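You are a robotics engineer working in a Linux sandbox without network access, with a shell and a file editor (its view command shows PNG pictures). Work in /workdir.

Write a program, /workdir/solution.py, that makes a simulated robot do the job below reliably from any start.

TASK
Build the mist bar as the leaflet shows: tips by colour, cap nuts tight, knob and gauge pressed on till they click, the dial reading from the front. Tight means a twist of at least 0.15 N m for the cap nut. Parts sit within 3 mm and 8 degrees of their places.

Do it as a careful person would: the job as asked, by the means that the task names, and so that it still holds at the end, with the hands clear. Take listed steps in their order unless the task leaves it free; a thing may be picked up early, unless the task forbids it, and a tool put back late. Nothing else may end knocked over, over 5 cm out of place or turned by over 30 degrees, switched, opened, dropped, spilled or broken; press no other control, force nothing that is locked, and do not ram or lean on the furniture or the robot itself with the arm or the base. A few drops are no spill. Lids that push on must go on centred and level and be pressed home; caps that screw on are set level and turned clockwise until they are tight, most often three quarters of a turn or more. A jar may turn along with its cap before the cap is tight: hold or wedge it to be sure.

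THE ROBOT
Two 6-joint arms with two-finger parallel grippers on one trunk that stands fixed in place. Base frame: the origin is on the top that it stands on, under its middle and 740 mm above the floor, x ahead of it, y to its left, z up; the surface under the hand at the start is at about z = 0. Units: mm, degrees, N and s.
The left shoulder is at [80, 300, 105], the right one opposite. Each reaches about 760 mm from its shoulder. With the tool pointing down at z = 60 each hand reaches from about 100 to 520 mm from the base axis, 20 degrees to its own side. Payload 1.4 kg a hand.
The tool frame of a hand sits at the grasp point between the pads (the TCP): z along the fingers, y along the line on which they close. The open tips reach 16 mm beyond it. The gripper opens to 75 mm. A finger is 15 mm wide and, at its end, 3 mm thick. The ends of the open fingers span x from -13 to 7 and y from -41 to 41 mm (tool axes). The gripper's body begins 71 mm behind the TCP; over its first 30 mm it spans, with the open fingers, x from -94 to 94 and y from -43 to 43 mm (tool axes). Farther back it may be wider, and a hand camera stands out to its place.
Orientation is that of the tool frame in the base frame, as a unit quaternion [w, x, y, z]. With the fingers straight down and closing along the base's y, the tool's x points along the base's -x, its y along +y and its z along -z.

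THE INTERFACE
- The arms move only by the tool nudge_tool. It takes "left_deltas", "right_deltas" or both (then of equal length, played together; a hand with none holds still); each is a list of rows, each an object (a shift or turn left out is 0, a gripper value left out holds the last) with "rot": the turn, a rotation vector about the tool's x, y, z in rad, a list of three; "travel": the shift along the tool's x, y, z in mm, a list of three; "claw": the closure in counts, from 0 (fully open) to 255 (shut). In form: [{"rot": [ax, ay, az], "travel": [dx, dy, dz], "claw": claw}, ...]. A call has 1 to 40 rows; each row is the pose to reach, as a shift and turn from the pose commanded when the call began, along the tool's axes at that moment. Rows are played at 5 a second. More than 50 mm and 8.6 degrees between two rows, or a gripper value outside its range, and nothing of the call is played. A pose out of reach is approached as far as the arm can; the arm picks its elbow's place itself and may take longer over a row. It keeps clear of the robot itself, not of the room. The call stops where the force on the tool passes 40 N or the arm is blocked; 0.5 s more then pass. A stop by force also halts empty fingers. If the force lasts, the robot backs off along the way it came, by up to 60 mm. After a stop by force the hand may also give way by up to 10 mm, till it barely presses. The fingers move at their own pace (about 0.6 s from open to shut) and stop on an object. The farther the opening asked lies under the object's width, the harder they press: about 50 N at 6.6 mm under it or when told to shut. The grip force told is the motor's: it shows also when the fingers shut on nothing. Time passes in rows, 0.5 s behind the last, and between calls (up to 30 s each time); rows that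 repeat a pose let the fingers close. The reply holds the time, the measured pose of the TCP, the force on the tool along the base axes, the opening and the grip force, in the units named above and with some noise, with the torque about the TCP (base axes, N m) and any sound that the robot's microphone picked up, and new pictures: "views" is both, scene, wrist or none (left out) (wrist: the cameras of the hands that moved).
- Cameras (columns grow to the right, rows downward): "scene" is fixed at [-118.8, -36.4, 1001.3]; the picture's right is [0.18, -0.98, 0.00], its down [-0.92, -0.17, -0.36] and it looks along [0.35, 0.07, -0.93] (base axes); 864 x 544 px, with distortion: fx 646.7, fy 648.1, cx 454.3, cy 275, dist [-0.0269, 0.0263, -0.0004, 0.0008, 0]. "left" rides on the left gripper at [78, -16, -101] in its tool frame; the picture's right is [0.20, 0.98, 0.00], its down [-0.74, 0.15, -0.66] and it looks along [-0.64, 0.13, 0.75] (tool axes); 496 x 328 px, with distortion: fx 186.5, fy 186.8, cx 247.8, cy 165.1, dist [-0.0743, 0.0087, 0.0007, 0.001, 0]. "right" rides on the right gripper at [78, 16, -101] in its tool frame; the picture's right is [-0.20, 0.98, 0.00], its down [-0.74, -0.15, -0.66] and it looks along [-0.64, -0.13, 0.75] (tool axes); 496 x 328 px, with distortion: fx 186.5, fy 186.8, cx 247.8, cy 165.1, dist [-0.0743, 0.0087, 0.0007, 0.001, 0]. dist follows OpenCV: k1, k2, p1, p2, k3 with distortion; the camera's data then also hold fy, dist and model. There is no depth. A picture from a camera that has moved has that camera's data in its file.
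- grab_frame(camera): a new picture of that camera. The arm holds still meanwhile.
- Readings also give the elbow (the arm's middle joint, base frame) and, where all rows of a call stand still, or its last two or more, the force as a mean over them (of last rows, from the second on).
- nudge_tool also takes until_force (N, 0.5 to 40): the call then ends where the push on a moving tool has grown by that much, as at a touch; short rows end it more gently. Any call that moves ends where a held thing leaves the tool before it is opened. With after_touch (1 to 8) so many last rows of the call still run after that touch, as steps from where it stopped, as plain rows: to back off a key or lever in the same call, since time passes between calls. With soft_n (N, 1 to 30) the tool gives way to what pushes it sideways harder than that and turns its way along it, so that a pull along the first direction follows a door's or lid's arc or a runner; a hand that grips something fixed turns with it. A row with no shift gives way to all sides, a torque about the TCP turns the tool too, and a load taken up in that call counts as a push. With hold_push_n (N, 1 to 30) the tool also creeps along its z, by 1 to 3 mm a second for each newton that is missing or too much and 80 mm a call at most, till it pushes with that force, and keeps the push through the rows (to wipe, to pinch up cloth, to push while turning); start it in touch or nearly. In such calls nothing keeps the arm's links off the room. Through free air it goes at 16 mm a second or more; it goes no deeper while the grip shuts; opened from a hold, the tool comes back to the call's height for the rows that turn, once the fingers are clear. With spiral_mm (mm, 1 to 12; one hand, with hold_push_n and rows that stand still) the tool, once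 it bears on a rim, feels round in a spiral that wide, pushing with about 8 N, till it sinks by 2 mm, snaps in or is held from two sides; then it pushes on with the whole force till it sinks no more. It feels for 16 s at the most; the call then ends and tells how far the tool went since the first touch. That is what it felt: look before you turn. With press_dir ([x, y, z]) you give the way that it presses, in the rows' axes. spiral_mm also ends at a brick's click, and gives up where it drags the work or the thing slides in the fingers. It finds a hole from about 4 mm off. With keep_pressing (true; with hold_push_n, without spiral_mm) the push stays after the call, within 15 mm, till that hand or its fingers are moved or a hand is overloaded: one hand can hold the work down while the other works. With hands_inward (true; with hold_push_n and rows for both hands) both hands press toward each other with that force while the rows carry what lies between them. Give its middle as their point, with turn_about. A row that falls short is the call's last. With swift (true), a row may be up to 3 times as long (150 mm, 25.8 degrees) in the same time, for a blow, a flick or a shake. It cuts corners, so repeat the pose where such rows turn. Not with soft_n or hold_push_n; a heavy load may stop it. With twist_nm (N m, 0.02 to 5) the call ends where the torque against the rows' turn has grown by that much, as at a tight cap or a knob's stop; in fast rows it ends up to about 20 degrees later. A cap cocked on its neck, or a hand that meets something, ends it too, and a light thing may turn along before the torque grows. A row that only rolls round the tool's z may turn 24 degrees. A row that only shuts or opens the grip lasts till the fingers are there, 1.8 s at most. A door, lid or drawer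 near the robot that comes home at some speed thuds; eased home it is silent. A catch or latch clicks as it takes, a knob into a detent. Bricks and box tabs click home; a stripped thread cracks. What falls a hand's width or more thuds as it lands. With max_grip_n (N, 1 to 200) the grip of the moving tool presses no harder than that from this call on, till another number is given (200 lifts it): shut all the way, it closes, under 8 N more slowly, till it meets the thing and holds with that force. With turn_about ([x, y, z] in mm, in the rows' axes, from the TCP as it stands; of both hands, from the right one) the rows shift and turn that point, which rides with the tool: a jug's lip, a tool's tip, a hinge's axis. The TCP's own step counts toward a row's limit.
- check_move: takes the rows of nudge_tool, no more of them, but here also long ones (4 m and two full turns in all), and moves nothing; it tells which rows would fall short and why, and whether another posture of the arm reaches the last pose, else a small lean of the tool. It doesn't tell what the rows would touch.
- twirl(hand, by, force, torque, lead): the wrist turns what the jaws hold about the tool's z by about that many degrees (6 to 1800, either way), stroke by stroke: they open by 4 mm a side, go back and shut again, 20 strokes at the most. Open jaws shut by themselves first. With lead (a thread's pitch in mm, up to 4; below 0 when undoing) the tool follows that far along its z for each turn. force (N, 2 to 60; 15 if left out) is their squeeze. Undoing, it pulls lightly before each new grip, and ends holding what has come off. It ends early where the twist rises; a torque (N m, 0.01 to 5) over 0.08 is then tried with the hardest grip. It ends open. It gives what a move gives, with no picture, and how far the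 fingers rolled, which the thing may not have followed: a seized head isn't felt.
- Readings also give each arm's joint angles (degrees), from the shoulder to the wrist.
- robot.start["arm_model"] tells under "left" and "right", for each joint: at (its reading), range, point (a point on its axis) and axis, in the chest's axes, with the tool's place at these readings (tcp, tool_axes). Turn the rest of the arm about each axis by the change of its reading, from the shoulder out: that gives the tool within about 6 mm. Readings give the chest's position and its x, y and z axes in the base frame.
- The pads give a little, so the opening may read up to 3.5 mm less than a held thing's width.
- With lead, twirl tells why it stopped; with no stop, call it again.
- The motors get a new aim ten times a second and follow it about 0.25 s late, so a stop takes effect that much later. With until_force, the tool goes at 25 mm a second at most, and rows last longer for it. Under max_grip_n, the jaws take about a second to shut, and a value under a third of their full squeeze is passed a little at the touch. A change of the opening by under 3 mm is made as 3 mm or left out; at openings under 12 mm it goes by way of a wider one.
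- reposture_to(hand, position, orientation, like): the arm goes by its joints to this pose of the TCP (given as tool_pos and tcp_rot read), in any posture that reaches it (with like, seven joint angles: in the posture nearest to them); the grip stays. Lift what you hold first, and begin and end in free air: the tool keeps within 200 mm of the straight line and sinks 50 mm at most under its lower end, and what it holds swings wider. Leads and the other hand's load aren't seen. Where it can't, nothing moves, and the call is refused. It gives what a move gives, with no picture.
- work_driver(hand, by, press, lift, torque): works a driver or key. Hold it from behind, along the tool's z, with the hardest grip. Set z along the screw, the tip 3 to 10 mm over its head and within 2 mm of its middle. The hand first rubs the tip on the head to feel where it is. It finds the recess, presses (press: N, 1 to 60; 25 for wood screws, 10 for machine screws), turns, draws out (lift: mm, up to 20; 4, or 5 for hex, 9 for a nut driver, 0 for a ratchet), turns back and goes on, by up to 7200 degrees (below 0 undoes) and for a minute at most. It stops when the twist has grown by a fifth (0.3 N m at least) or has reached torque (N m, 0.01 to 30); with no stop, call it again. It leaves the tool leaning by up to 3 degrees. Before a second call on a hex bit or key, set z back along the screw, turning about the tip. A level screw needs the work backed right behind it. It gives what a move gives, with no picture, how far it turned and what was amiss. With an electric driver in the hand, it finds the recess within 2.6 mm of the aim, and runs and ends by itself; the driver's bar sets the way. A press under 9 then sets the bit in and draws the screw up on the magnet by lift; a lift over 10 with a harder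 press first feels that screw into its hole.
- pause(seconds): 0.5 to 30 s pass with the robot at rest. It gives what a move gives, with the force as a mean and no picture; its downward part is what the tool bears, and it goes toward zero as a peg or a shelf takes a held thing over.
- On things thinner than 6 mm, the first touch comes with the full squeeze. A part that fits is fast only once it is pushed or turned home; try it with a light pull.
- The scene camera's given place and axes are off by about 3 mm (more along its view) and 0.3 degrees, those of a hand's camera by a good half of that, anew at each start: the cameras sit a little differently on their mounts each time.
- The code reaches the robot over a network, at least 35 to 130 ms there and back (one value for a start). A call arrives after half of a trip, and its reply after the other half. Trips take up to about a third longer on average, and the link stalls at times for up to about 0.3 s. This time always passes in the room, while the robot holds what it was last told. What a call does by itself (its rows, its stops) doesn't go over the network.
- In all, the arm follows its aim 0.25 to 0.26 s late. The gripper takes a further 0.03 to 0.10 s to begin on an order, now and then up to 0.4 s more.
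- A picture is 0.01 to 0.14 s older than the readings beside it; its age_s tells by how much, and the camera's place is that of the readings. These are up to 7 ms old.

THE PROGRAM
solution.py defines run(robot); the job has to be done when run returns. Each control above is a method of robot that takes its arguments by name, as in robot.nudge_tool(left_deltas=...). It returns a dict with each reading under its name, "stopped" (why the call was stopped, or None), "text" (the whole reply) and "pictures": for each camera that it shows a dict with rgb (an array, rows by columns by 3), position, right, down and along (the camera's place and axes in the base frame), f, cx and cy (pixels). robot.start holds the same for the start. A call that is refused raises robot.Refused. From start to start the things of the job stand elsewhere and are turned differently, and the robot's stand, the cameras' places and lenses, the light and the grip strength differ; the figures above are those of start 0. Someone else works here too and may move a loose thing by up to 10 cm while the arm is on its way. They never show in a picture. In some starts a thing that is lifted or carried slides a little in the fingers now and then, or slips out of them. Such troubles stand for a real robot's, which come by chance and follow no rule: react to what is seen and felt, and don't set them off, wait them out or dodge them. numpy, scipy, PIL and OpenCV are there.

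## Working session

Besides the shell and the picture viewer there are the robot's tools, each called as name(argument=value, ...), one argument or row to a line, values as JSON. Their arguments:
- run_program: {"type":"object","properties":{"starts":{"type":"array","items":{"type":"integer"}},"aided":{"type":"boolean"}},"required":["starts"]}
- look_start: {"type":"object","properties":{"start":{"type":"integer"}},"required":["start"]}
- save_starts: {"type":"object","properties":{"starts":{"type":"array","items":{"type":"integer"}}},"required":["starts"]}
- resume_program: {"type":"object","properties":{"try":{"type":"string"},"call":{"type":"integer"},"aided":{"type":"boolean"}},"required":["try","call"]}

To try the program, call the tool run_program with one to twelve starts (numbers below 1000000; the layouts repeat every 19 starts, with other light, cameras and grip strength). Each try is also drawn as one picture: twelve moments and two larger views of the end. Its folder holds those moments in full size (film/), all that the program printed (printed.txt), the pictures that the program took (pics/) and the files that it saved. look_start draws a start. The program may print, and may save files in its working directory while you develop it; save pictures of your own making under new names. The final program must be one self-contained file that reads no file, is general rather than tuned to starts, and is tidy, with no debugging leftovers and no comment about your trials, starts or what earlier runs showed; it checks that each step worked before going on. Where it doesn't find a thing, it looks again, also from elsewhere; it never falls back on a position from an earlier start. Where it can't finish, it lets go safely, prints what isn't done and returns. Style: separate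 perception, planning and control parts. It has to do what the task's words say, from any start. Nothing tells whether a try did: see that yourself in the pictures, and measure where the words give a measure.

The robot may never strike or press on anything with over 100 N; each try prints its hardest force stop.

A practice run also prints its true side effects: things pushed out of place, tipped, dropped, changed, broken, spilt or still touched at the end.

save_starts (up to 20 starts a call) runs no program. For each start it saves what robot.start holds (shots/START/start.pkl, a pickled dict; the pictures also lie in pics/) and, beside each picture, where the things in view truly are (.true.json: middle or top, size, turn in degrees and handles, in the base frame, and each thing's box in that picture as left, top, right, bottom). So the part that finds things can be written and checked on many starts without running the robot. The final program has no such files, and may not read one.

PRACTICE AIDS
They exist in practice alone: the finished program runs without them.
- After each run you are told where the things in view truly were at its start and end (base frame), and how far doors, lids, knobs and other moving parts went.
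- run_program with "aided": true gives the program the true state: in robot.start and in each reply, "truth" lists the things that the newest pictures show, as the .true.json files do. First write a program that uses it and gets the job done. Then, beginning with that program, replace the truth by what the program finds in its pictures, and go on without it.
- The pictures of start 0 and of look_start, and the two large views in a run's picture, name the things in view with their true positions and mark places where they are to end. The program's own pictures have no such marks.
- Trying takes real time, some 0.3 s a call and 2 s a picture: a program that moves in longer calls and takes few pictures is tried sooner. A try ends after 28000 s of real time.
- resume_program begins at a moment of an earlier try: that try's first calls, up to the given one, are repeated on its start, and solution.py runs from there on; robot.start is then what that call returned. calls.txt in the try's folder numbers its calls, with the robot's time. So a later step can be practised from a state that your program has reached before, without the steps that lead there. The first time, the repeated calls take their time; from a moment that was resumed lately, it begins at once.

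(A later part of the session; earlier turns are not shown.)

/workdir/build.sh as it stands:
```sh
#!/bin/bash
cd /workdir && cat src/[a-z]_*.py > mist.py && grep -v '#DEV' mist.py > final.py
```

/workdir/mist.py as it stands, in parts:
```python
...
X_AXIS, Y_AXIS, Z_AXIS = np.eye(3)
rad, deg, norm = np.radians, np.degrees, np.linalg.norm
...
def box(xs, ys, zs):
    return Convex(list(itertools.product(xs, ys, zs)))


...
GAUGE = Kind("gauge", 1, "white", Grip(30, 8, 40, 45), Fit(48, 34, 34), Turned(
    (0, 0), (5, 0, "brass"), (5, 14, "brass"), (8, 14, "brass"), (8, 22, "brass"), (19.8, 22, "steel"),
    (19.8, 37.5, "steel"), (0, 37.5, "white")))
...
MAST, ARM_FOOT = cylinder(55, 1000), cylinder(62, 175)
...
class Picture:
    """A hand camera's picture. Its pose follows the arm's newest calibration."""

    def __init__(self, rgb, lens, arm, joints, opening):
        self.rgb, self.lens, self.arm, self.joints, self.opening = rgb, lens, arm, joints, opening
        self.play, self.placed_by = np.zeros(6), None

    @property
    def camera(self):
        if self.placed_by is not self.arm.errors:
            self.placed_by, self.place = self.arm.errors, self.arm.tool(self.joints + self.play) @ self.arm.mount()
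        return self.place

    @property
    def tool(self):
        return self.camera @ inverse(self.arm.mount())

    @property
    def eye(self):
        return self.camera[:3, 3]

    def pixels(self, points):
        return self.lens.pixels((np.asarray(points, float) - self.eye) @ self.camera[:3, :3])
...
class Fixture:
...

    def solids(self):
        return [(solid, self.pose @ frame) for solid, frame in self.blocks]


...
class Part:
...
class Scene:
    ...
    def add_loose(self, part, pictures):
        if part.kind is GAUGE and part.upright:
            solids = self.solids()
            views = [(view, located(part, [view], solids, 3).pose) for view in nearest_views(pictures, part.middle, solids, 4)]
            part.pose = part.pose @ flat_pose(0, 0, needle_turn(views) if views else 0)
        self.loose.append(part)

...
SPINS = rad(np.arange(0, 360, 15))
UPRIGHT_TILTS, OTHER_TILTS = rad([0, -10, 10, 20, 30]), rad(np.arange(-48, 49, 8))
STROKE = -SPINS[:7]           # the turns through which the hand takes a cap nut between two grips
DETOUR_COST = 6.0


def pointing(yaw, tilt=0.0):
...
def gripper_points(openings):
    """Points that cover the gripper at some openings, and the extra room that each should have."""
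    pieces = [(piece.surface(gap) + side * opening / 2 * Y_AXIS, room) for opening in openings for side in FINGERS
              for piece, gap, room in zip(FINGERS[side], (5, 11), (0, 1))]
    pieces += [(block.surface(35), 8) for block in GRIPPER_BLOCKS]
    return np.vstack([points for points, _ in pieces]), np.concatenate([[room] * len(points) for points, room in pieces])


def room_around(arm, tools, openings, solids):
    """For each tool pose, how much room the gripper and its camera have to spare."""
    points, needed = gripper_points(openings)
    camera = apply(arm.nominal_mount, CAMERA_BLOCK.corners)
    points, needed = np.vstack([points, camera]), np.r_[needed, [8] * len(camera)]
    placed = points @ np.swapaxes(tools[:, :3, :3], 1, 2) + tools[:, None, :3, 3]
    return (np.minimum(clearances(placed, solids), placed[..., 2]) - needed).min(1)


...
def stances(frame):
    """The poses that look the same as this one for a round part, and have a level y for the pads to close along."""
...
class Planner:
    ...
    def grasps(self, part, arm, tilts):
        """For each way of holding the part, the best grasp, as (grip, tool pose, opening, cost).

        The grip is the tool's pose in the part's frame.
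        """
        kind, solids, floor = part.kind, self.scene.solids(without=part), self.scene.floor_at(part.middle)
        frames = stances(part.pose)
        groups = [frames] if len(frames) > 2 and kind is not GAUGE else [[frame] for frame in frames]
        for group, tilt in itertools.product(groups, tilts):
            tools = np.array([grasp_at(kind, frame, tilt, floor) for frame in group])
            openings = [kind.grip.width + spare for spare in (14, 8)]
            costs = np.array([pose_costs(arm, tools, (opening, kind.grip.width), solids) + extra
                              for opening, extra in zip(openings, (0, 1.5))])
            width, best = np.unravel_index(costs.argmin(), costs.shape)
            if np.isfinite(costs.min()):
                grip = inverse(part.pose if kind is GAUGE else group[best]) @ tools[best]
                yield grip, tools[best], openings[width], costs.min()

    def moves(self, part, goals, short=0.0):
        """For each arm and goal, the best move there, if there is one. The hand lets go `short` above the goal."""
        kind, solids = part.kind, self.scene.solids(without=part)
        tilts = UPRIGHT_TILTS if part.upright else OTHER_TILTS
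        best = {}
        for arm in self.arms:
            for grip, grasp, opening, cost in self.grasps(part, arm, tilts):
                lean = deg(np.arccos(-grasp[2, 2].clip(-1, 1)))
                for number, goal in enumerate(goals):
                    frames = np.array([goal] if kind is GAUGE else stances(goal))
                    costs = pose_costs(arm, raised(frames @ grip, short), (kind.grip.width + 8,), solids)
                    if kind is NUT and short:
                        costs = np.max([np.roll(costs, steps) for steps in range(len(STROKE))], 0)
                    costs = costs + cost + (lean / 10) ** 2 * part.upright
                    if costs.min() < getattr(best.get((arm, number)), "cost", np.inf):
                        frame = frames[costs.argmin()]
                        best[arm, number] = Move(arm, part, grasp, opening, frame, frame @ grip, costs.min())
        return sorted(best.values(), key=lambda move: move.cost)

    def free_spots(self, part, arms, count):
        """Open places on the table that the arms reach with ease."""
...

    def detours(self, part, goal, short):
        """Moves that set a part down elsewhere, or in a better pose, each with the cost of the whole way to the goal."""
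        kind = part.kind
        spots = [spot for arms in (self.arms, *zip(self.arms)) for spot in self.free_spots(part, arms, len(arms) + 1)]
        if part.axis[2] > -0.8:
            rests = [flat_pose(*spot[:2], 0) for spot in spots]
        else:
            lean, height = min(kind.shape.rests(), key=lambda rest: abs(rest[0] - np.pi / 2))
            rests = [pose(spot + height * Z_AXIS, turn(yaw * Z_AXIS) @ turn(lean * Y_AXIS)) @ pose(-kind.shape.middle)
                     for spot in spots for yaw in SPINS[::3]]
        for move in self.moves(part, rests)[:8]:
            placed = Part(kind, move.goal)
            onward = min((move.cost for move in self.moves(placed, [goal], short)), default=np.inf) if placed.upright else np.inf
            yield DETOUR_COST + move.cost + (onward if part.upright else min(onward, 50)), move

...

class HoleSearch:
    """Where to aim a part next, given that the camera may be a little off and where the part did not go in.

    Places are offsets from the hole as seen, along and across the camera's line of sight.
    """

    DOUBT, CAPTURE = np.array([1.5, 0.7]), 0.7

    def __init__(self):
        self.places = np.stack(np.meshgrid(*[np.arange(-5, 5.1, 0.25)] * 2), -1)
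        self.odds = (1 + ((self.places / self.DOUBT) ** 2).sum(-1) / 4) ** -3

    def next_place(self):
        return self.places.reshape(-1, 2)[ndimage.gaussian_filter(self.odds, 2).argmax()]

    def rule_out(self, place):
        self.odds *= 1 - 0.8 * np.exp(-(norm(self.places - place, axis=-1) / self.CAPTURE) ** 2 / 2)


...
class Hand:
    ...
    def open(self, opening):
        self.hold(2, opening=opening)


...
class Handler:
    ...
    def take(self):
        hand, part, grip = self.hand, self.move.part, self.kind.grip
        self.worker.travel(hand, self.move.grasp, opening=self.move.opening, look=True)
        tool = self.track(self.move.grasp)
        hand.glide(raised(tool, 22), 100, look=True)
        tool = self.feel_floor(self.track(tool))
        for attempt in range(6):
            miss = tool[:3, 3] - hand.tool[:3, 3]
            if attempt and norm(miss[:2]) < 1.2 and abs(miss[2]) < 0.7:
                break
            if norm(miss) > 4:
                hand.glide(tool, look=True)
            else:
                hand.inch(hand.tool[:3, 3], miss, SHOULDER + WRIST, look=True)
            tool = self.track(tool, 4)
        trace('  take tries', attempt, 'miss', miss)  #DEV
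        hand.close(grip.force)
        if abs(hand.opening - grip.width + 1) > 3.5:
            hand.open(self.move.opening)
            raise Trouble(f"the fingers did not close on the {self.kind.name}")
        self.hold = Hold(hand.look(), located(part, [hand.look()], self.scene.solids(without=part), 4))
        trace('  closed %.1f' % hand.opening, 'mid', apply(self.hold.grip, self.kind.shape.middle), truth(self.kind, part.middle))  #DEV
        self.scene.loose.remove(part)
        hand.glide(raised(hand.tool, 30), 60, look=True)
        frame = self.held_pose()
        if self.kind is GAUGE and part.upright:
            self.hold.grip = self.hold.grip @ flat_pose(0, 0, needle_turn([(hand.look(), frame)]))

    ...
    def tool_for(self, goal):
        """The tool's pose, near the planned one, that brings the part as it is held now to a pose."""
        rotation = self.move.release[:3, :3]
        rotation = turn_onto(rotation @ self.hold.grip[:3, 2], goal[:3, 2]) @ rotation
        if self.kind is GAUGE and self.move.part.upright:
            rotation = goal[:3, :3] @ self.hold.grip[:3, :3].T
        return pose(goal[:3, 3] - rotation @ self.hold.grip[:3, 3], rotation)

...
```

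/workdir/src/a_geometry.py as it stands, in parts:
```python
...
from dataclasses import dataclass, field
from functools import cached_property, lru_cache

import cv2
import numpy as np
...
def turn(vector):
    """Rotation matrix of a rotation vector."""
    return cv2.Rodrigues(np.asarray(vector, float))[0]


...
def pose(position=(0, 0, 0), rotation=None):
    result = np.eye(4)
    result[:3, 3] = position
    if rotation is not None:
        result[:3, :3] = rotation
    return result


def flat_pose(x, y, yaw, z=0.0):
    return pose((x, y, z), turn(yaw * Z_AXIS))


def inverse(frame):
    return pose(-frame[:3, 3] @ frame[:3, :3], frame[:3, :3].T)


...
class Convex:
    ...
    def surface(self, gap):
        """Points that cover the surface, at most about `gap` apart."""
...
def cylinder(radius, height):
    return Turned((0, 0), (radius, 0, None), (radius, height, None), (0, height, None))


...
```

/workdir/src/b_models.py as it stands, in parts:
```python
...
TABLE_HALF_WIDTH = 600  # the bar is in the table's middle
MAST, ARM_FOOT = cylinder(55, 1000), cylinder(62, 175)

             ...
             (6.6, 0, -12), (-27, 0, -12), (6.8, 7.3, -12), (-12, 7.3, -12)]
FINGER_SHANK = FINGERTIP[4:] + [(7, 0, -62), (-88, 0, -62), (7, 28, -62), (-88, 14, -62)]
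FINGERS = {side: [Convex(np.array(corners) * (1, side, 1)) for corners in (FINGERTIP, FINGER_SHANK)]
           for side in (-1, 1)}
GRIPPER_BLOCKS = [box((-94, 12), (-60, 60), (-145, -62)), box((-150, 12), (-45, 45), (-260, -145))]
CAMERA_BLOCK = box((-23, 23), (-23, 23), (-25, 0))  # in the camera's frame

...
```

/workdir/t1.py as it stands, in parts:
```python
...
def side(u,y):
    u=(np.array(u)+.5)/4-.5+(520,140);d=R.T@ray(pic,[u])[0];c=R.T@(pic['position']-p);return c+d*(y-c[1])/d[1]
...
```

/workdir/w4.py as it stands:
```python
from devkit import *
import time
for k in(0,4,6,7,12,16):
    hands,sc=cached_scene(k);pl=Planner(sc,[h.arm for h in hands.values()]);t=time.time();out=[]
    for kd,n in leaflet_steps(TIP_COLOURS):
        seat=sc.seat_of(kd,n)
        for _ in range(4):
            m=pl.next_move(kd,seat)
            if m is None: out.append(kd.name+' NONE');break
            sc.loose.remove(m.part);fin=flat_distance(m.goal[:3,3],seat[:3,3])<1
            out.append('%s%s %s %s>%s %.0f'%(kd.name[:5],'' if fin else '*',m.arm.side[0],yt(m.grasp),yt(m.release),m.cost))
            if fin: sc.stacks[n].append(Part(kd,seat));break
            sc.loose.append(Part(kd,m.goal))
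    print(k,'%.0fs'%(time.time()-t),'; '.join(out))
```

View /workdir/tmp/m.png

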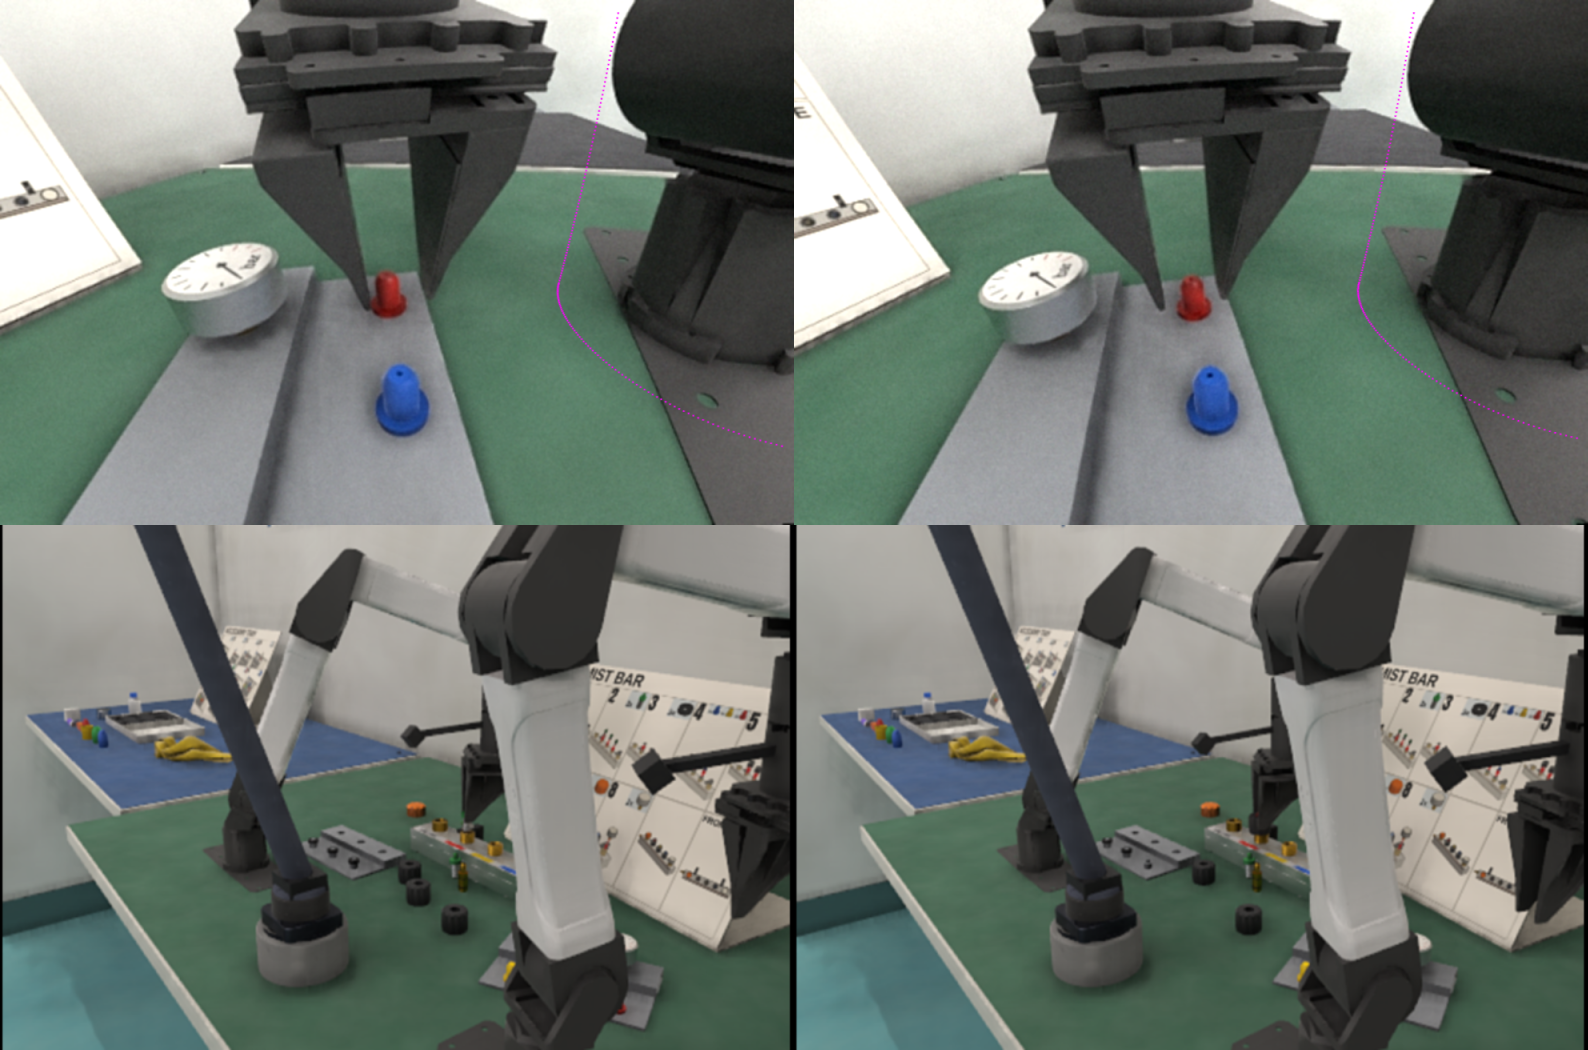

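```bash
cd /workdir; cat > ed.py <<'E'
def edit(p,*pairs):
    p=p if '/' in p or p.endswith('.py') else __import__('glob').glob(f'/workdir/src/{p}_*.py')[0]
    s=open(p).read()
    for a,b in pairs:
        if isinstance(a,tuple):
            assert s.count(a[0])==1,(p,a[0],s.count(a[0]))
            i=s.index(a[0]);j=s.index(a[1],i) if a[1] else len(s);s=s[:i]+b+s[j:]
        else:
            assert s.count(a)==1,(p,a,s.count(a))
            s=s.replace(a,b)
    open(p,'w').write(s)
E
python3 - <<'E'
from ed import edit
edit('b',
('MAST, ARM_FOOT = cylinder(55, 1000), cylinder(62, 175)','MAST, ARM_FOOT = cylinder(52, 1000), cylinder(56, 160)'),
('[(7, 0, -62), (-88, 0, -62), (7, 28, -62), (-88, 14, -62)]','[(7, 0, -62), (-76, 0, -62), (7, 28, -62), (-76, 14, -62)]'),
('[box((-94, 12), (-60, 60), (-145, -62)), box((-150, 12), (-45, 45), (-260, -145))]','[box((-94, 8), (-45, 45), (-145, -69)), box((-100, 12), (-55, 55), (-260, -145))]'),
('box((-23, 23), (-23, 23), (-25, 0))','box((-16, 16), (-16, 16), (-26, 4))'))
edit('f',
('(block.surface(35), 8)','(block.surface(30), 5)'),('[8] * len(camera)','[5] * len(camera)'),
('rad(np.arange(-48, 49, 8))','rad([-39, -36, -24, -12, 0, 12, 24, 36, 42, 46])'),
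('''        groups = [frames] if len(frames) > 2 and kind is not GAUGE else [[frame] for frame in frames]''',
'''        groups = [frames] if len(frames) > 2 and not part.keyed else [[frame] for frame in frames]'''),
('inverse(part.pose if kind is GAUGE else group[best])','inverse(part.pose if part.keyed else group[best])'),
('[goal] if kind is GAUGE else stances(goal)','[goal] if part.keyed else stances(goal)'),
(('    def detours(','class HoleSearch'),'''    def resting_places(self, part):
        """Poses on the table in which the part may be put down: first the upright ones, then those on its side."""
        shape = part.kind.shape
        spots = [spot for arms in (self.arms, *zip(self.arms)) for spot in self.free_spots(part, arms, len(arms) + 1)]
        yield [flat_pose(*spot[:2], 0) for spot in spots]
        if not part.upright:
            lean, height = min(shape.rests(), key=lambda rest: abs(rest[0] - np.pi / 2))
            yield [pose(spot + height * Z_AXIS, turn(yaw * Z_AXIS) @ turn(lean * Y_AXIS)) @ pose(-shape.middle)
                   for spot in spots[::2] for yaw in SPINS[::3]]

    def best_way(self, part, goal, detours):
        """The cost and the first move of the easiest way to the goal by at most so many stops on the table."""
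        fit = part.kind.fit
        ways = [(move.cost, move) for move in self.moves(part, [goal], fit.release - fit.seat)] if part.upright else []
        for rests in self.resting_places(part) if detours else []:
            if min(ways, default=NO_WAY, key=cost_of)[0] < (2 if part.upright else np.inf) * DETOUR_COST:
                break
            for move in self.moves(part, rests)[:8]:
                onward, _ = self.best_way(Part(part.kind, move.goal), goal, detours - 1)
                ways.append((DETOUR_COST + move.cost + onward, move))
                if detours > 1 and np.isfinite(onward):
                    break
        return min([NO_WAY] + ways, key=cost_of)

    def next_move(self, kind, goal):
        """The first move of the easiest way to bring a part of this kind to the goal; None if there is no way."""
        parts = [part for part in self.scene.loose if part.kind is kind]
        for detours in range(3):
            cost, move = min([NO_WAY] + [self.best_way(part, goal, detours) for part in parts], key=cost_of)
            if cost < (np.inf if detours else 2 * DETOUR_COST):
                break
        return move


'''),
('DETOUR_COST = 6.0\n','DETOUR_COST = 6.0\nNO_WAY, cost_of = (np.inf, None), itemgetter(0)\n'))
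edit('a',('from functools import cached_property, lru_cache\n','from functools import cached_property, lru_cache\nfrom operator import itemgetter\n'))
edit('e',('''    def solids(self):
        return [(self.kind.shape, self.pose)]
''','''    @property
    def keyed(self):
        """Whether its turn about its axis is known and has to be kept track of."""
        return self.kind is GAUGE and self.upright

    def solids(self):
        return [(self.kind.shape, self.pose)]
'''),('if part.kind is GAUGE and part.upright:','if part.keyed:'))
edit('i',('if self.kind is GAUGE and self.move.part.upright:','if self.move.part.keyed:'),('if self.kind is GAUGE and part.upright:','if part.keyed:'))
E
./build.sh; OMP_NUM_THREADS=1 python3 w4.py | cut -c1-420
```

```text
0 10s strai l -60/10>-30/10 2; strai l 0/20>-45/20 8; strai* l 78/-39>-75/43 5; strai r 75/0>120/0 2; seal l -90/0>15/0 1; seal l -60/10>-45/10 2; seal r 60/10>45/10 2; red t r -15/20>60/20 9; yello r 45/10>45/10 4; blue  r -15/10>45/10 6; cap n l -60/0>0/0 1; cap n l -45/10>0/10 1; cap n r 60/10>90/10 1; spool l -75/10>-15/10 2; knob l 15/0>-15/0 0; gauge r 15/0>15/0 0
4 15s strai l -75/10>-45/10 2; strai l -60/-10>-165/-10 3; strai r 75/20>30/20 5; seal r 30/10>45/10 2; seal r 30/10>45/10 2; seal r 30/20>30/20 5; red t r -15/10>45/10 6; yello r 60/0>120/0 3; blue  r -30/0>75/0 5; cap n r 60/10>90/10 1; cap n r 60/10>90/10 1; cap n r 45/0>75/0 0; spool* r 3/-12>90/-12 8; spool* r 90/46>-15/-44 5; spool l -75/0>-90/0 1; knob l 0/0>-90/0 1; gauge r 15/0>15/0 0
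6 16s strai l -60/0>-30/0 1; strai l -30/0>-105/0 2; strai l 0/10>-45/10 2; seal l -75/0>-30/0 1; seal l -90/0>-105/0 2; seal l -90/10>-45/10 3; red t* r 0/0>75/0 3; red t l -75/0>-75/0 2; yello l -75/10>-45/10 3; blue  r 0/10>45/10 6; cap n l -45/0>15/0 0; cap n l -60/10>0/10 1; cap n r 45/10>90/10 1; spool* l -106/46>-150/-44 5; spool l -60/0>-30/0 1; knob l 15/0>-30/0 0; gauge r -15/0>-15/0 1
7 8s strai l -15/10>-45/10 2; strai r 105/0>-30/0 2; strai r 45/10>30/10 2; seal l -45/10>-45/10 2; seal r 120/0>-45/0 2; seal r 105/20>30/20 5; red t r 15/10>45/10 5; yello r 45/10>30/10 3; blue  r -15/0>-15/0 2; cap n r 45/10>90/10 1; cap n r 45/10>75/10 1; cap n r 15/0>75/0 0; spool r 0/20>45/20 5; knob l -15/10>-30/10 1; gauge r 0/0>0/0 0
12 10s strai l -75/0>-45/0 1; strai l -75/0>15/0 1; strai r 135/0>90/0 2; seal l -30/0>-45/0 1; seal l -30/0>15/0 1; seal l 15/10>-60/10 2; red t r -45/10>45/10 7; yello r 0/10>45/10 6; blue  r 75/0>120/0 6; cap n l -60/0>0/0 0; cap n l -60/10>0/10 1; cap n r 45/0>60/0 1; spool l -75/0>-30/0 1; knob l 45/0>-30/0 1; gauge r 30/0>30/0 0
16 9s strai l -105/0>-45/0 1; strai l -60/0>-120/0 2; strai l -180/-10>-165/-10 9; seal l -60/0>-45/0 1; seal l -105/0>-120/0 2; seal l 60/10>-60/10 3; red t r -30/10>45/10 7; yello r 60/0>-30/0 3; blue  r 90/0>30/0 4; cap n l -75/0>0/0 0; cap n r 75/10>90/10 1; cap n r 45/0>90/0 0; spool r 15/20>60/20 5; knob l -15/0>-45/0 0; gauge r 15/0>15/0 0
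```

run_program(
  starts=[0],
  aided=true,
)

```text
start 0: the program crashed; ended at 5085 s after 2093 calls; force stops 2, the hardest at 40 N; side effects: mist leaflet is still touched; picture: runs/021_start0/film.png
truly, at the start (base frame, mm): green strainer middle [447.0, 53.0, 18.0], turned 67.0 degrees; black seal middle [138.0, 180.0, 14.0], turned -104.0 degrees; red spray tip middle [247.0, -274.0, 13.0], turned -104.0 degrees; green strainer middle [157.0, 232.0, 8.0], turned 3.0 degrees; black seal middle [124.0, 127.0, 14.0], turned -104.0 degrees; yellow spray tip middle [274.0, -187.0, 13.0], turned 83.0 degrees; green strainer middle [334.0, 148.0, 18.0], turned -13.0 degrees; black seal middle [110.0, 74.0, 14.0], turned -104.0 degrees; blue spray tip middle [260.0, -221.0, 13.0], turned -104.0 degrees; brass valve spool middle [188.0, -139.0, 19.0], turned 89.0 degrees; cap nut middle [277.0, 121.0, 13.0], turned -172.0 degrees; cap nut middle [277.0, 33.0, 13.0], turned -97.0 degrees; cap nut middle [252.0, -33.0, 13.0], turned 89.0 degrees; orange valve knob middle [387.0, 363.0, 9.0], turned 127.0 degrees; pressure gauge middle [309.0, -274.0, 23.0], turned -104.0 degrees; tip board middle [291.0, -229.0, 7.0], turned -104.0 degrees
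truly, at the end (base frame, mm): green strainer middle [377.0, -20.0, 44.0], turned -60.0 degrees; black seal middle [377.0, -21.0, 55.0], turned -14.0 degrees; yellow spray tip middle [440.0, 127.0, 7.0], turned 153.0 degrees; blue spray tip middle [432.0, 32.0, 9.0], turned 90.0 degrees; brass valve spool middle [188.0, -139.0, 19.0], turned 89.0 degrees; cap nut middle [374.0, 104.0, 76.0], turned 134.0 degrees; cap nut middle [377.0, 40.0, 48.0], turned -118.0 degrees; cap nut middle [377.0, 100.0, 51.0], turned 65.0 degrees; orange valve knob middle [387.0, 363.0, 9.0], turned 127.0 degrees; pressure gauge middle [309.0, -275.0, 23.0], turned -104.0 degrees; leaflet middle [598.0, 98.0, 133.0], turned -87.0 degrees; strainer board middle [148.0, 120.0, 9.0], turned -104.0 degrees; tip board middle [292.0, -229.0, 7.0], turned -104.0 degrees
id not close on the cap nut
the fingers did not close on the cap nut
the fingers did not close on the cap nut
Not done: the cap nut on port 2 from the left.
the fingers did not close on the cap nut
the fingers did not close on the cap nut
the fingers did not close on the cap nut
the fingers did not close on the cap nut
the fingers did not close on the cap nut
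the left hand was stopped: stopped in row 2 (left hand): the force on the tool passed its limit at 40 N (the readings are from after the stop); the commanded pose is now the measured one
the cap nut does not get tight
Not done: the cap nut on port 3 from the left.
the cap nut is not where it was
Traceback (most recent call last):
  File "solution.py", line 6, in run
    try: mist.run(r)
         ~~~~~~~~^^^
  File "/workdir/mist.py", line 2059, in run
    if port in blocked or not do_step(worker, kind, port):
                              ~~~~~~~^^^^^^^^^^^^^^^^^^^^
  File "/workdir/mist.py", line 2030, in do_step
    worker.look_again()
    ~~~~~~~~~~~~~~~~~^^
  File "/workdir/mist.py", line 1755, in look_again
    pictures += self.views(hand, [tool for tool in tools if scene.on_table(tool[:3, 3], 50)])
                ~~~~~~~~~~^^^^^^^^^^^^^^^^^^^^^^^^^^^^^^^^^^^^^^^^^^^^^^^^^^^^^^^^^^^^^^^^^^^
  File "/workdir/mist.py", line 1727, in views
    self.travel(hand, tool, opening=opening, look=True)
    ~~~~~~~~~~~^^^^^^^^^^^^^^^^^^^^^^^^^^^^^^^^^^^^^^^^
  File "/workdir/mist.py", line 1715, in travel
    hand.glide(above(hand.tool, held), 100)
    ~~~~~~~~~~^^^^^^^^^^^^^^^^^^^^^^^^^^^^^
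  File "/workdir/mist.py", line 1636, in glide
    self.follow(path + self.aim_for(path[-1]) - path[-1], speed, **options)
    ~~~~~~~~~~~^^^^^^^^^^^^^^^^^^^^^^^^^^^^^^^^^^^^^^^^^^^^^^^^^^^^^^^^^^^^
  File "/workdir/mist.py", line 1618, in follow
    self.play(list(path) + [path[-1]] * options.get("look", False), **options)
    ~~~~~~~~~^^^^^^^^^^^^^^^^^^^^^^^^^^^^^^^^^^^^^^^^^^^^^^^^^^^^^^^^^^^^^^^^^
  File "/workdir/mist.py", line 1590, in play
    raise Trouble(f"the {self.side} hand was stopped: {why}")
mist.Trouble: the right hand was stopped: stopped in row 3 (right hand): the force on the tool passed its limit at 40 N (the readings are from after the stop); the commanded pose is now the measured one
```

```bash
cd /workdir; d=$(ls -d runs/* | tail -1); echo $d; cat $d/printed.txt | tail; grep -v -e '^   [hr]' -e 'take tries' -e floor -e sunk $d/log.txt | sed 's/np.float64//g; s/  */ /g' | cut -c1-170 | awk '!/stroke/ || n++<24' | head -150
```

```text
runs/021_start0
    ~~~~~~~~~~^^^^^^^^^^^^^^^^^^^^^^^^^^^^^
  File "/workdir/mist.py", line 1636, in glide
    self.follow(path + self.aim_for(path[-1]) - path[-1], speed, **options)
    ~~~~~~~~~~~^^^^^^^^^^^^^^^^^^^^^^^^^^^^^^^^^^^^^^^^^^^^^^^^^^^^^^^^^^^^
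  File "/workdir/mist.py", line 1618, in follow
    self.play(list(path) + [path[-1]] * options.get("look", False), **options)
    ~~~~~~~~~^^^^^^^^^^^^^^^^^^^^^^^^^^^^^^^^^^^^^^^^^^^^^^^^^^^^^^^^^^^^^^^^^
  File "/workdir/mist.py", line 1590, in play
    raise Trouble(f"the {self.side} hand was stopped: {why}")
mist.Trouble: the right hand was stopped: stopped in row 3 (right hand): the force on the tool passed its limit at 40 N (the readings are from after the stop); the commanded pose is now the measured one
strainer 1 left -60/10 -30/10 cost 2.1 [446.75 53.71 17.4 ] -> [376.4 100.95 26. ] call 27
 closed 15.9 mid [ 0.3 0.26 17.8 ] T(1.5 -3.1 0.6) t2 z0-37
 peck (0.0 0.0 5.7) [1.4, -0.9, -0.7]
 seen_on [(0, 0.53, 0.84, (-1.0)), (4, 0.51, 0.82, (-5.5)), (9, 0.18, 0.6, (-3.0)), (15, 0.01, 0.32, (-3.4))]
 home? -1.0 T(0.0 -1.4 0.6) t0 z26-62 yaw 91
strainer 2 left 0/20 -45/20 cost 8.0 [333.15 149.03 17.4 ] -> [376.43 40.95 26. ] call 51
 closed 16.2 mid [ 1.21 -0.98 17.3 ] T(1.0 -0.6 0.6) t4 z0-37
 peck (0.0 -0.9 4.8) [-0.9, 1.6, -0.1]
 seen_on [(0, 0.46, 0.86, (-0.4)), (4, 0.42, 0.79, (-5.1)), (9, 0.06, 0.51, (-3.8)), (15, -0.02, 0.22, (-3.6))]
 home? -0.4 T(0.4 -1.4 0.6) t0 z26-62 yaw -59
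strainer 3 left 75/-39 -75/44 cost 1.6 [154.99 233.91 7.75] -> [160. -48. 0.] call 74
 closed 15.9 mid [ 4.77 -0.04 17.89] T(-0.3 -0.9 -3.8) t83 z-5-21
 put down 1.47 [0. 0. 1.] T(-0.1 4.1 0.6) t0 z0-36
strainer 3 right 75/0 120/0 cost 1.8 [163.07 -57.11 17.4 ] -> [376.47 -19.05 26. ] call 94
 closed 15.9 mid [-1.22 -0.43 15.04] T(0.6 -1.9 0.6) t1 z0-36
 peck (0.0 -0.4 5.0) [1.6, 0.3, 0.3]
 seen_on [(0, 0.59, 0.8, (-0.6)), (4, 0.58, 0.76, (-5.2)), (9, 0.16, 0.63, (-6.2)), (15, -0.04, 0.37, (-3.8))]
 home? -0.6 T(-0.7 1.3 0.6) t0 z26-62 yaw -53
seal 1 left -75/0 15/0 cost 1.1 [108.88 75.1 13.85] -> [376.4 100.95 53. ] call 116
 closed 15.6 mid [-1.07 0.34 13.65] T(0.9 -2.2 -2.7) t5 z12-18
 peck (0.5 -0.9 4.9) [-1.8, -0.2, -0.9]
 seen_on [(0, 0.67, 0.54, (-1.3)), (4, 0.58, 0.49, (-5.0)), (9, 0.35, 0.4, (-5.4)), (15, -0.05, 0.11, (-3.3))]
 home? -1.3 T(-2.0 -0.8 0.1) t0 z53-57 yaw -15
seal 2 right 60/10 45/10 cost 1.9 [137.19 181.67 13.85] -> [376.43 40.95 53. ] call 145
TROUBLE the fingers did not close on the seal 160
seal 2 left 0/10 -45/10 cost 2.3 [137.08 181.58 13.85] -> [376.43 40.95 53. ] call 189
 closed 15.3 mid [-2.3 -0.52 15.58] T(2.6 -0.8 -2.9) t0 z12-16
 peck (0.9 0.3 3.7) [-5.9, 4.7, -2.8]
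 seen_on [(0, 0.68, 0.46, (-1.7)), (4, 0.57, 0.4, (-5.0)), (9, 0.22, 0.21, (-3.4)), (15, -0.02, -0.0, (3.0))]
 home? -1.7 T(-0.3 -2.1 0.1) t0 z53-57 yaw -157
seal 3 right 30/0 120/0 cost 2.2 [122.96 128.57 13.85] -> [376.47 -19.05 53. ] call 212
 closed 16.2 mid [-0.48 -0.01 13.1 ] T(2.5 -2.1 -1.1) t3 z12-18
 peck (2.8 -1.7 0.5) [-3.0, -2.2, 2.4]
 peck (2.9 -2.3 -0.0) [0.0, -0.1, 3.4]
 peck (-0.3 -0.0 7.5) [-1.1, -1.4, 0.0]
 seen_on [(0, 0.82, 0.61, (-1.7)), (4, 0.76, 0.55, (-5.7)), (9, 0.4, 0.51, (-7.7)), (15, 0.18, 0.21, (-6.1))]
 home? -1.7 T(-0.6 1.3 0.1) t0 z53-57 yaw -12
red tip 1 right 45/20 60/20 cost 9.3 [ 245.69 -274.09 12.9 ] -> [376.4 100.95 57. ] call 261
 closed 9.9 mid [-2.11 0.14 18.34] T(2.9 -1.6 -1.2) t4 z4-24
 peck (1.1 -0.1 4.9) [5.4, 7.5, 3.3]
 seen_on [(0, 0.41, 0.97, (-1.1)), (4, 0.28, 0.88, (-4.7)), (9, -0.05, 0.56, (-3.5)), (15, -0.04, 0.27, (-3.1))]
 home? -1.1 T(-2.8 0.4 0.1) t0 z57-75 yaw -91
yellow tip 2 right 45/10 45/10 cost 3.5 [ 272.46 -186.35 12.9 ] -> [376.43 40.95 57. ] call 298
 closed 9.9 mid [-1.28 1.06 15.23] T(4.3 -2.5 -1.5) t1 z4-23
 peck (1.0 0.1 4.8) [-7.0, -8.7, -2.2]
 seen_on [(0, 0.59, 0.9, (-0.9)), (4, 0.57, 0.87, (-4.6)), (9, 0.15, 0.6, (-3.4)), (15, 0.01, 0.35, (-3.2))]
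 home? -0.9 T(-2.1 -1.0 0.1) t0 z57-75 yaw 90
blue tip 3 right 15/10 45/10 cost 5.5 [ 258.92 -220.26 12.9 ] -> [376.47 -19.05 57. ] call 335
 closed 9.9 mid [ 0.9 0.59 14.56] T(3.8 -2.2 -2.9) t5 z4-24
 peck (2.3 1.5 0.4) [1.3, 1.4, 3.6]
 peck (3.1 -0.3 6.5) [7.0, 7.3, 3.4]
 seen_on [(0, 0.6, 0.95, (-0.9)), (4, 0.57, 0.92, (-4.5)), (9, 0.22, 0.7, (-4.6)), (15, 0.1, 0.43, (-5.6))]
 home? -0.9 T(-2.2 -0.9 0.1) t0 z57-75 yaw -62
cap nut 1 left -60/0 0/0 cost 0.6 [250.66 -32.35 12.35] -> [376.4 100.95 37.5 ] call 381
 closed 30.9 mid [-0.74 0.39 13.22] T(1.3 0.1 0.6) t0 z0-25
 stroke 0 [375.84 99.88 65.88] -89/0 [1.8, -0.4, 1.5] [-0.1, -0.05, 0.07] T(-0.3 0.5 2.2) t0 z43-68 yaw 61 
 stroke 1 [375.85 102.39 64.85] -89/-1 [1.1, 2.3, 2.1] [-0.07, 0.11, 0.01] T(-0.3 0.5 2.2) t0 z42-67 yaw -29 
 stroke 2 [375.94 102.09 65.34] -89/-1 [2.3, -0.3, 2.3] [0.01, 0.23, 0.04] T(-0.3 0.5 2.2) t0 z42-67 yaw -118 
 stroke 3 [375.87 102.17 66.95] -89/-1 [1.4, -0.4, 2.8] [-0.04, -0.06, 0.02] T(-0.3 0.5 1.2) t0 z42-67 yaw 154 
 stroke 4 [375.95 101.68 64.75] -89/-1 [1.8, 0.2, 1.5] [-0.08, -0.07, 0.05] T(-0.3 0.5 1.2) t0 z41-66 yaw 66 
 stroke 5 [375.85 102.48 66.03] -89/-1 [1.6, 0.0, 2.3] [-0.04, -0.11, 0.05] T(-0.3 0.5 0.2) t0 z41-66 yaw -22 
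 stroke 6 [375.65 102.58 65.71] -89/-1 [0.1, 2.0, 0.0] [-0.02, -0.11, 0.0] T(-0.3 0.5 0.2) t0 z41-66 yaw -110 
 stroke 7 [375.85 102.28 65.4 ] -89/-1 [2.2, -0.6, 1.3] [-0.06, 0.07, 0.07] T(-0.3 0.5 0.2) t0 z40-65 yaw 162 
 stroke 8 [375.76 103.08 65.32] -89/-1 [0.4, 0.4, 1.2] [-0.09, -0.09, 0.05] T(-0.3 0.5 -0.8) t0 z40-65 yaw 75 
 stroke 9 [375.74 102.69 64.43] -89/-1 [2.8, -0.8, 1.7] [0.07, 0.06, 0.02] T(-0.3 0.5 -0.8) t0 z40-65 yaw -15 
 stroke 10 [375.75 102.78 65.33] -89/-1 [2.8, -0.9, 2.4] [-0.06, 0.14, 0.01] T(-0.3 0.5 -0.8) t0 z39-64 yaw -104 
 stroke 11 [375.95 102.39 65.05] -89/-1 [1.7, -0.6, 1.9] [0.03, 0.17, 0.01] T(-0.3 0.5 -1.8) t0 z39-64 yaw 166 
 stroke 12 [375.78 103.74 65.97] -88/-1 [3.5, -1.5, 4.8] [-0.02, 0.05, 0.21] T(-0.3 0.5 -1.8) t0 z38-63 yaw 83 
 stroke 13 [375.87 103.14 65.05] -87/-1 [-0.1, 1.7, 0.7] [-0.1, -0.15, 0.18] T(-0.3 0.5 -1.8) t0 z38-63 yaw 81 
 stroke 14 [375.68 104.64 64.72] -88/-1 [2.0, -0.4, 1.5] [-0.03, 0.03, 0.17] T(-0.3 0.5 -1.8) t0 z38-63 yaw 80 
 stroke 15 [376.06 101.97 64.76] -88/0 [2.6, -0.1, 0.1] [-0.05, 0.06, 0.13] T(-0.3 0.5 -1.8) t0 z38-63 yaw 79 
 stroke 16 [375.75 100.47 65.19] -89/0 [1.5, -0.7, 1.4] [0.01, 0.14, 0.16] T(-0.3 0.5 -1.8) t0 z38-63 yaw 77 
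 stroke 17 [375.85 102.57 65.24] -88/-1 [1.7, 0.3, 1.8] [-0.05, 0.23, 0.15] T(-0.3 0.5 -1.8) t0 z38-63 yaw 76 
 stroke 18 [375.93 99.08 64.81] -89/0 [2.7, -1.7, 2.2] [-0.05, 0.24, 0.15] T(-0.3 0.5 -1.8) t0 z38-63 yaw 75 
 stroke 19 [375.94 99.09 65.01] -89/0 [2.3, -0.6, 2.5] [-0.06, 0.05, 0.04] T(-0.3 0.5 -1.8) t0 z38-63 yaw 75 
 stroke 20 [375.65 102.88 65.01] -89/-1 [1.0, -0.7, 2.4] [0.0, -0.1, 0.13] T(-0.3 0.5 -1.8) t0 z38-63 yaw 74 
 stroke 21 [375.75 99.68 65.83] -89/0 [2.6, -2.0, 1.9] [-0.06, 0.02, 0.09] T(-0.3 0.5 -1.8) t0 z38-63 yaw 73 
 stroke 22 [375.94 99.78 65.1 ] -89/0 [1.5, -0.8, 2.9] [-0.04, -0.02, 0.06] T(-0.3 0.5 -1.8) t0 z38-63 yaw 72 
 stroke 23 [375.4 119.84 67.37] -88/-4 [3.2, 3.2, 2.0] [-0.06, 0.08, 0.08] T(-0.3 0.5 -1.8) t0 z38-63 yaw 71 
TROUBLE the cap nut does not get tight 545
cap nut 1 left -45/0 0/0 cost 0.6 [276.87 34.02 12.35] -> [376.4 100.95 37.5 ] call 571
 closed 30.9 mid [-0.99 0.56 14.24] T(0.7 -1.7 0.6) t0 z0-25
TROUBLE the cap nut does not get tight 734
 put down 1.46 [0. 0. 1.] T(1.3 -1.1 0.6) t0 z0-25
cap nut 1 left -45/0 0/0 cost 0.6 [276.5 122.3 12.35] -> [376.4 100.95 37.5 ] call 771
 closed 30.9 mid [-0.32 0.34 15.9 ] T(1.6 -2.3 0.6) t0 z0-25
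TROUBLE the left hand was stopped: stopped in row 12 (left hand): the held thing left the tool; the commanded pose is now the measured one 862
cap nut 1 left -45/0 -15/0 cost 3.4 [274.73 4.05 12.35] -> [376.4 100.95 37.5 ] call 891
 closed 30.9 mid [ 0.23 -0.03 15.36] T(1.3 -0.6 0.7) t0 z0-25
TROUBLE the cap nut does not get tight 1056
cap nut 1 right 37/46 0/-44 cost 0.3 [282.74 52.39 15.7 ] -> [128. -48. 0.] call 1086
 closed 30.3 mid [-20.7 -2. 24.92] T(1.2 -2.9 0.3) t91 z-5-37
 put down 1.35 [ 0. 0. -1.] T(1.0 -0.7 0.6) t180 z0-25
cap nut 1 right 15/-39 90/51 cost 8.9 [125.96 -66.3 12.35] -> [176. -60.35 15.7 ] call 1105
 closed 30.9 mid [0.4 0.39 6.82] T(3.1 -5.5 -3.4) t179 z0-25
 put down 1.47 [-0.03 1. 0. ] T(1.1 -2.0 0.3) t90 z-4-36
cap nut 1 left -88/46 -150/-44 cost 3.3 [171.88 -55.04 15.7 ] -> [240. -16. 0.] call 1126
TROUBLE the cap nut is not where it was 1135
cap nut 1 left -75/0 0/0 cost 0.6 [166.41 -23.39 12.35] -> [376.4 100.95 37.5 ] call 1168
TROUBLE the fingers did not close on the cap nut 1179
cap nut 1 left -75/0 0/0 cost 0.6 [167.76 -23.53 12.35] -> [376.4 100.95 37.5 ] call 1211
TROUBLE the fingers did not close on the cap nut 1222
cap nut 1 left -75/0 0/0 cost 0.6 [169.33 -20.47 12.35] -> [376.4 100.95 37.5 ] call 1255
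TROUBLE the fingers did not close on the cap nut 1266
cap nut 2 left -75/10 0/10 cost 1.3 [169.27 -19.58 12.35] -> [376.43 40.95 37.5 ] call 1296
TROUBLE the fingers did not close on the cap nut 1307
cap nut 2 left -75/10 0/10 cost 1.3 [170.86 -19.81 12.35] -> [376.43 40.95 37.5 ] call 1339
TROUBLE the fingers did not close on the cap nut 1350
cap nut 2 left -75/10 0/10 cost 1.3 [170.94 -20.08 12.35] -> [376.43 40.95 37.5 ] call 1382
TROUBLE the fingers did not close on the cap nut 1393
cap nut 2 left -75/10 0/10 cost 1.3 [172.25 -20.26 12.35] -> [376.43 40.95 37.5 ] call 1427
TROUBLE the fingers did not close on the cap nut 1438
cap nut 2 left -75/10 0/10 cost 1.3 [170.83 -19.31 12.35] -> [376.43 40.95 37.5 ] call 1468
TROUBLE the fingers did not close on the cap nut 1479
cap nut 2 left -160/46 -150/-44 cost 8.6 [178.72 -26.87 15.7 ] -> [240. -16. 0.] call 1511
TROUBLE the left hand was stopped: stopped in row 2 (left hand): the force on the tool passed its limit at 40 N (the readings are from after the stop); the commanded pose
cap nut 2 left -3/0 -45/0 cost 0.5 [177.28 -52.6 15.7 ] -> [248.73 -24.73 15.7 ] call 1555
 closed 30.6 mid [-6.28 0.75 7.54] T(-1.3 0.2 1.3) t90 z-3-36
 put down 1.52 [-0.69 0.73 0. ] T(0.6 -0.9 0.3) t90 z-4-36
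cap nut 2 left -47/46 15/-44 cost 3.3 [237.45 -15.06 15.7 ] -> [128. -48. 0.] call 1569
 closed 30.3 mid [ 3.23 1.57 12.32] T(-8.4 9.0 0.3) t90 z-4-35
 put down 1.44 [0. 0. 1.] T(3.8 -1.0 0.6) t0 z0-25
cap nut 2 left -90/10 0/10 cost 1.3 [126.22 -48.97 12.35] -> [376.43 40.95 37.5 ] call 1588
 closed 30.9 mid [ 0.18 0.67 14.7 ] T(1.6 0.7 0.6) t0 z0-25
TROUBLE the cap nut does not get tight 1752
no move cap nut [(array([-53.36, -59.21, 15.7 ]), array([-0.28, 0.96, 0. ])), (array([ 80.95, -380.47, 15.7 ]), array([ 1. , -0.01, 0. ])), (array([ 81.38, 241.42, 15.7 ]
no move cap nut [(array([ 84.86, -353.78, 15.7 ]), array([ 0., -1., 0.]))]
no move cap nut [(array([ 78.66, -239.97, 12.35]), array([0., 0., 1.])), (array([ 83.32, -364.85, 15.7 ]), array([-1. , -0.05, 0. ])), (array([ 60.16, -237.69, 12.35]), a
no move cap nut []
no move cap nut [(array([-50.94, -62.95, 15.7 ]), array([-0.26, 0.97, 0. ])), (array([ 81.26, -380.69, 15.7 ]), array([-1. , 0.02, 0. ])), (array([ 83.34, 236.47, 15.7 ])
no move cap nut [(array([ 41.64, 390.07, 15.7 ]), array([ 0.01, -1. , 0. ])), (array([ 75.34, 390.28, 15.7 ]), array([-0.01, -1. , 0. ])), (array([ 83.25, 222.69, 15.7 ])
no move cap nut [(array([498.38, 170.87, 15.7 ]), array([-0.49, 0.87, 0. ])), (array([507.49, 179.78, 12.35]), array([ 0., 0., -1.])), (array([ 83.14, 229.61, 15.7 ]), ar
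no move cap nut [(array([405.76, 58.32, 15.7 ]), array([ 0.61, -0.79, 0. ]))]
cap nut 3 right 56/46 90/46 cost 1.3 [-47.01 -55.01 15.7 ] -> [160. -60.35 15.7 ] call 2010
TROUBLE the cap nut is not where it was 2012
no move cap nut [(array([374.31, 144.53, 48.7 ]), array([0.93, 0.37, 0. ])), (array([ 77.84, 231.44, 15.7 ]), array([-0.99, -0.13, 0. ])), (array([407.01, 113.45, 15.7 ])
no move cap nut [(array([469.24, 187.21, 15.7 ]), array([-0.16, 0.99, 0. ])), (array([404.04, 116.89, 15.7 ]), array([-0.63, 0.78, 0. ])), (array([468.55, 198.46, 12.35])
```

```bash
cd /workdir
cat > solution.py <<'E'
import numpy as np
def note(o): return ' | '.join(l for l in o['text'].split('\n') if not l.startswith(('left','right','time_s','chest')) and 'pics/' not in l)[:130]
def run(robot):
    log=open('log.txt','w')
    def st(tag,o):
        t=[t for t in o['truth'] if t['name']=='cap nut' and abs(t['centre'][0]-377)<20]
        print(tag,o['left_tool_pos'],o['left_joint angles'][-1],o['left_force'],o['left_ft_torque'],o['left_width'],o['left_grip_force'],t and(t[0]['centre'],t[0]['yaw']),note(o),file=log,flush=True)
    st('start',robot.start)
    for F in(25,35,200):
        o=robot.nudge_tool(left_deltas=[{'claw':255}]*3,max_grip_n=F,views='wrist');st('grip%d'%F,o)
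        for a in(2,2,3,5,8):
            o=robot.nudge_tool(left_deltas=[{'rot':[0,0,np.radians(a)*k]} for k in(.5,1,1)],views='wrist');st(a,o)
        o=robot.pause(seconds=2);st('pause',o)
E
```

```text
(no output)
```

resume_program(
  try="021_start0",
  call=464,
  aided=true,
)

```text
start 0: the program ran to its end; ended at 872 s after 21 calls; force stops 0; side effects: mist nut2 is still touched; picture: runs/022_start0/film.png
truly, at the start (base frame, mm): green strainer middle [447.0, 53.0, 18.0], turned 67.0 degrees; black seal middle [138.0, 180.0, 14.0], turned -104.0 degrees; red spray tip middle [247.0, -274.0, 13.0], turned -104.0 degrees; green strainer middle [157.0, 232.0, 8.0], turned 3.0 degrees; black seal middle [124.0, 127.0, 14.0], turned -104.0 degrees; yellow spray tip middle [274.0, -187.0, 13.0], turned 83.0 degrees; green strainer middle [334.0, 148.0, 18.0], turned -13.0 degrees; black seal middle [110.0, 74.0, 14.0], turned -104.0 degrees; blue spray tip middle [260.0, -221.0, 13.0], turned -104.0 degrees; brass valve spool middle [188.0, -139.0, 19.0], turned 89.0 degrees; cap nut middle [277.0, 121.0, 13.0], turned -172.0 degrees; cap nut middle [277.0, 33.0, 13.0], turned -97.0 degrees; cap nut middle [252.0, -33.0, 13.0], turned 89.0 degrees; orange valve knob middle [387.0, 363.0, 9.0], turned 127.0 degrees; pressure gauge middle [309.0, -274.0, 23.0], turned -104.0 degrees; tip board middle [291.0, -229.0, 7.0], turned -104.0 degrees
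truly, at the end (base frame, mm): red spray tip middle [377.0, 100.0, 66.0], turned -105.0 degrees; green strainer middle [377.0, -20.0, 44.0], turned -59.0 degrees; yellow spray tip middle [377.0, 39.0, 66.0], turned 90.0 degrees; blue spray tip middle [377.0, -21.0, 66.0], turned -62.0 degrees; brass valve spool middle [188.0, -139.0, 19.0], turned 89.0 degrees; cap nut middle [277.0, 121.0, 13.0], turned -172.0 degrees; cap nut middle [277.0, 33.0, 13.0], turned -97.0 degrees; cap nut middle [377.0, 100.0, 51.0], turned 53.0 degrees; pressure gauge middle [309.0, -275.0, 23.0], turned -104.0 degrees; leaflet middle [576.0, 98.0, 133.0], turned -89.0 degrees; tip board middle [292.0, -229.0, 7.0], turned -104.0 degrees; strainer board middle [149.0, 120.0, 9.0], turned -104.0 degrees
```

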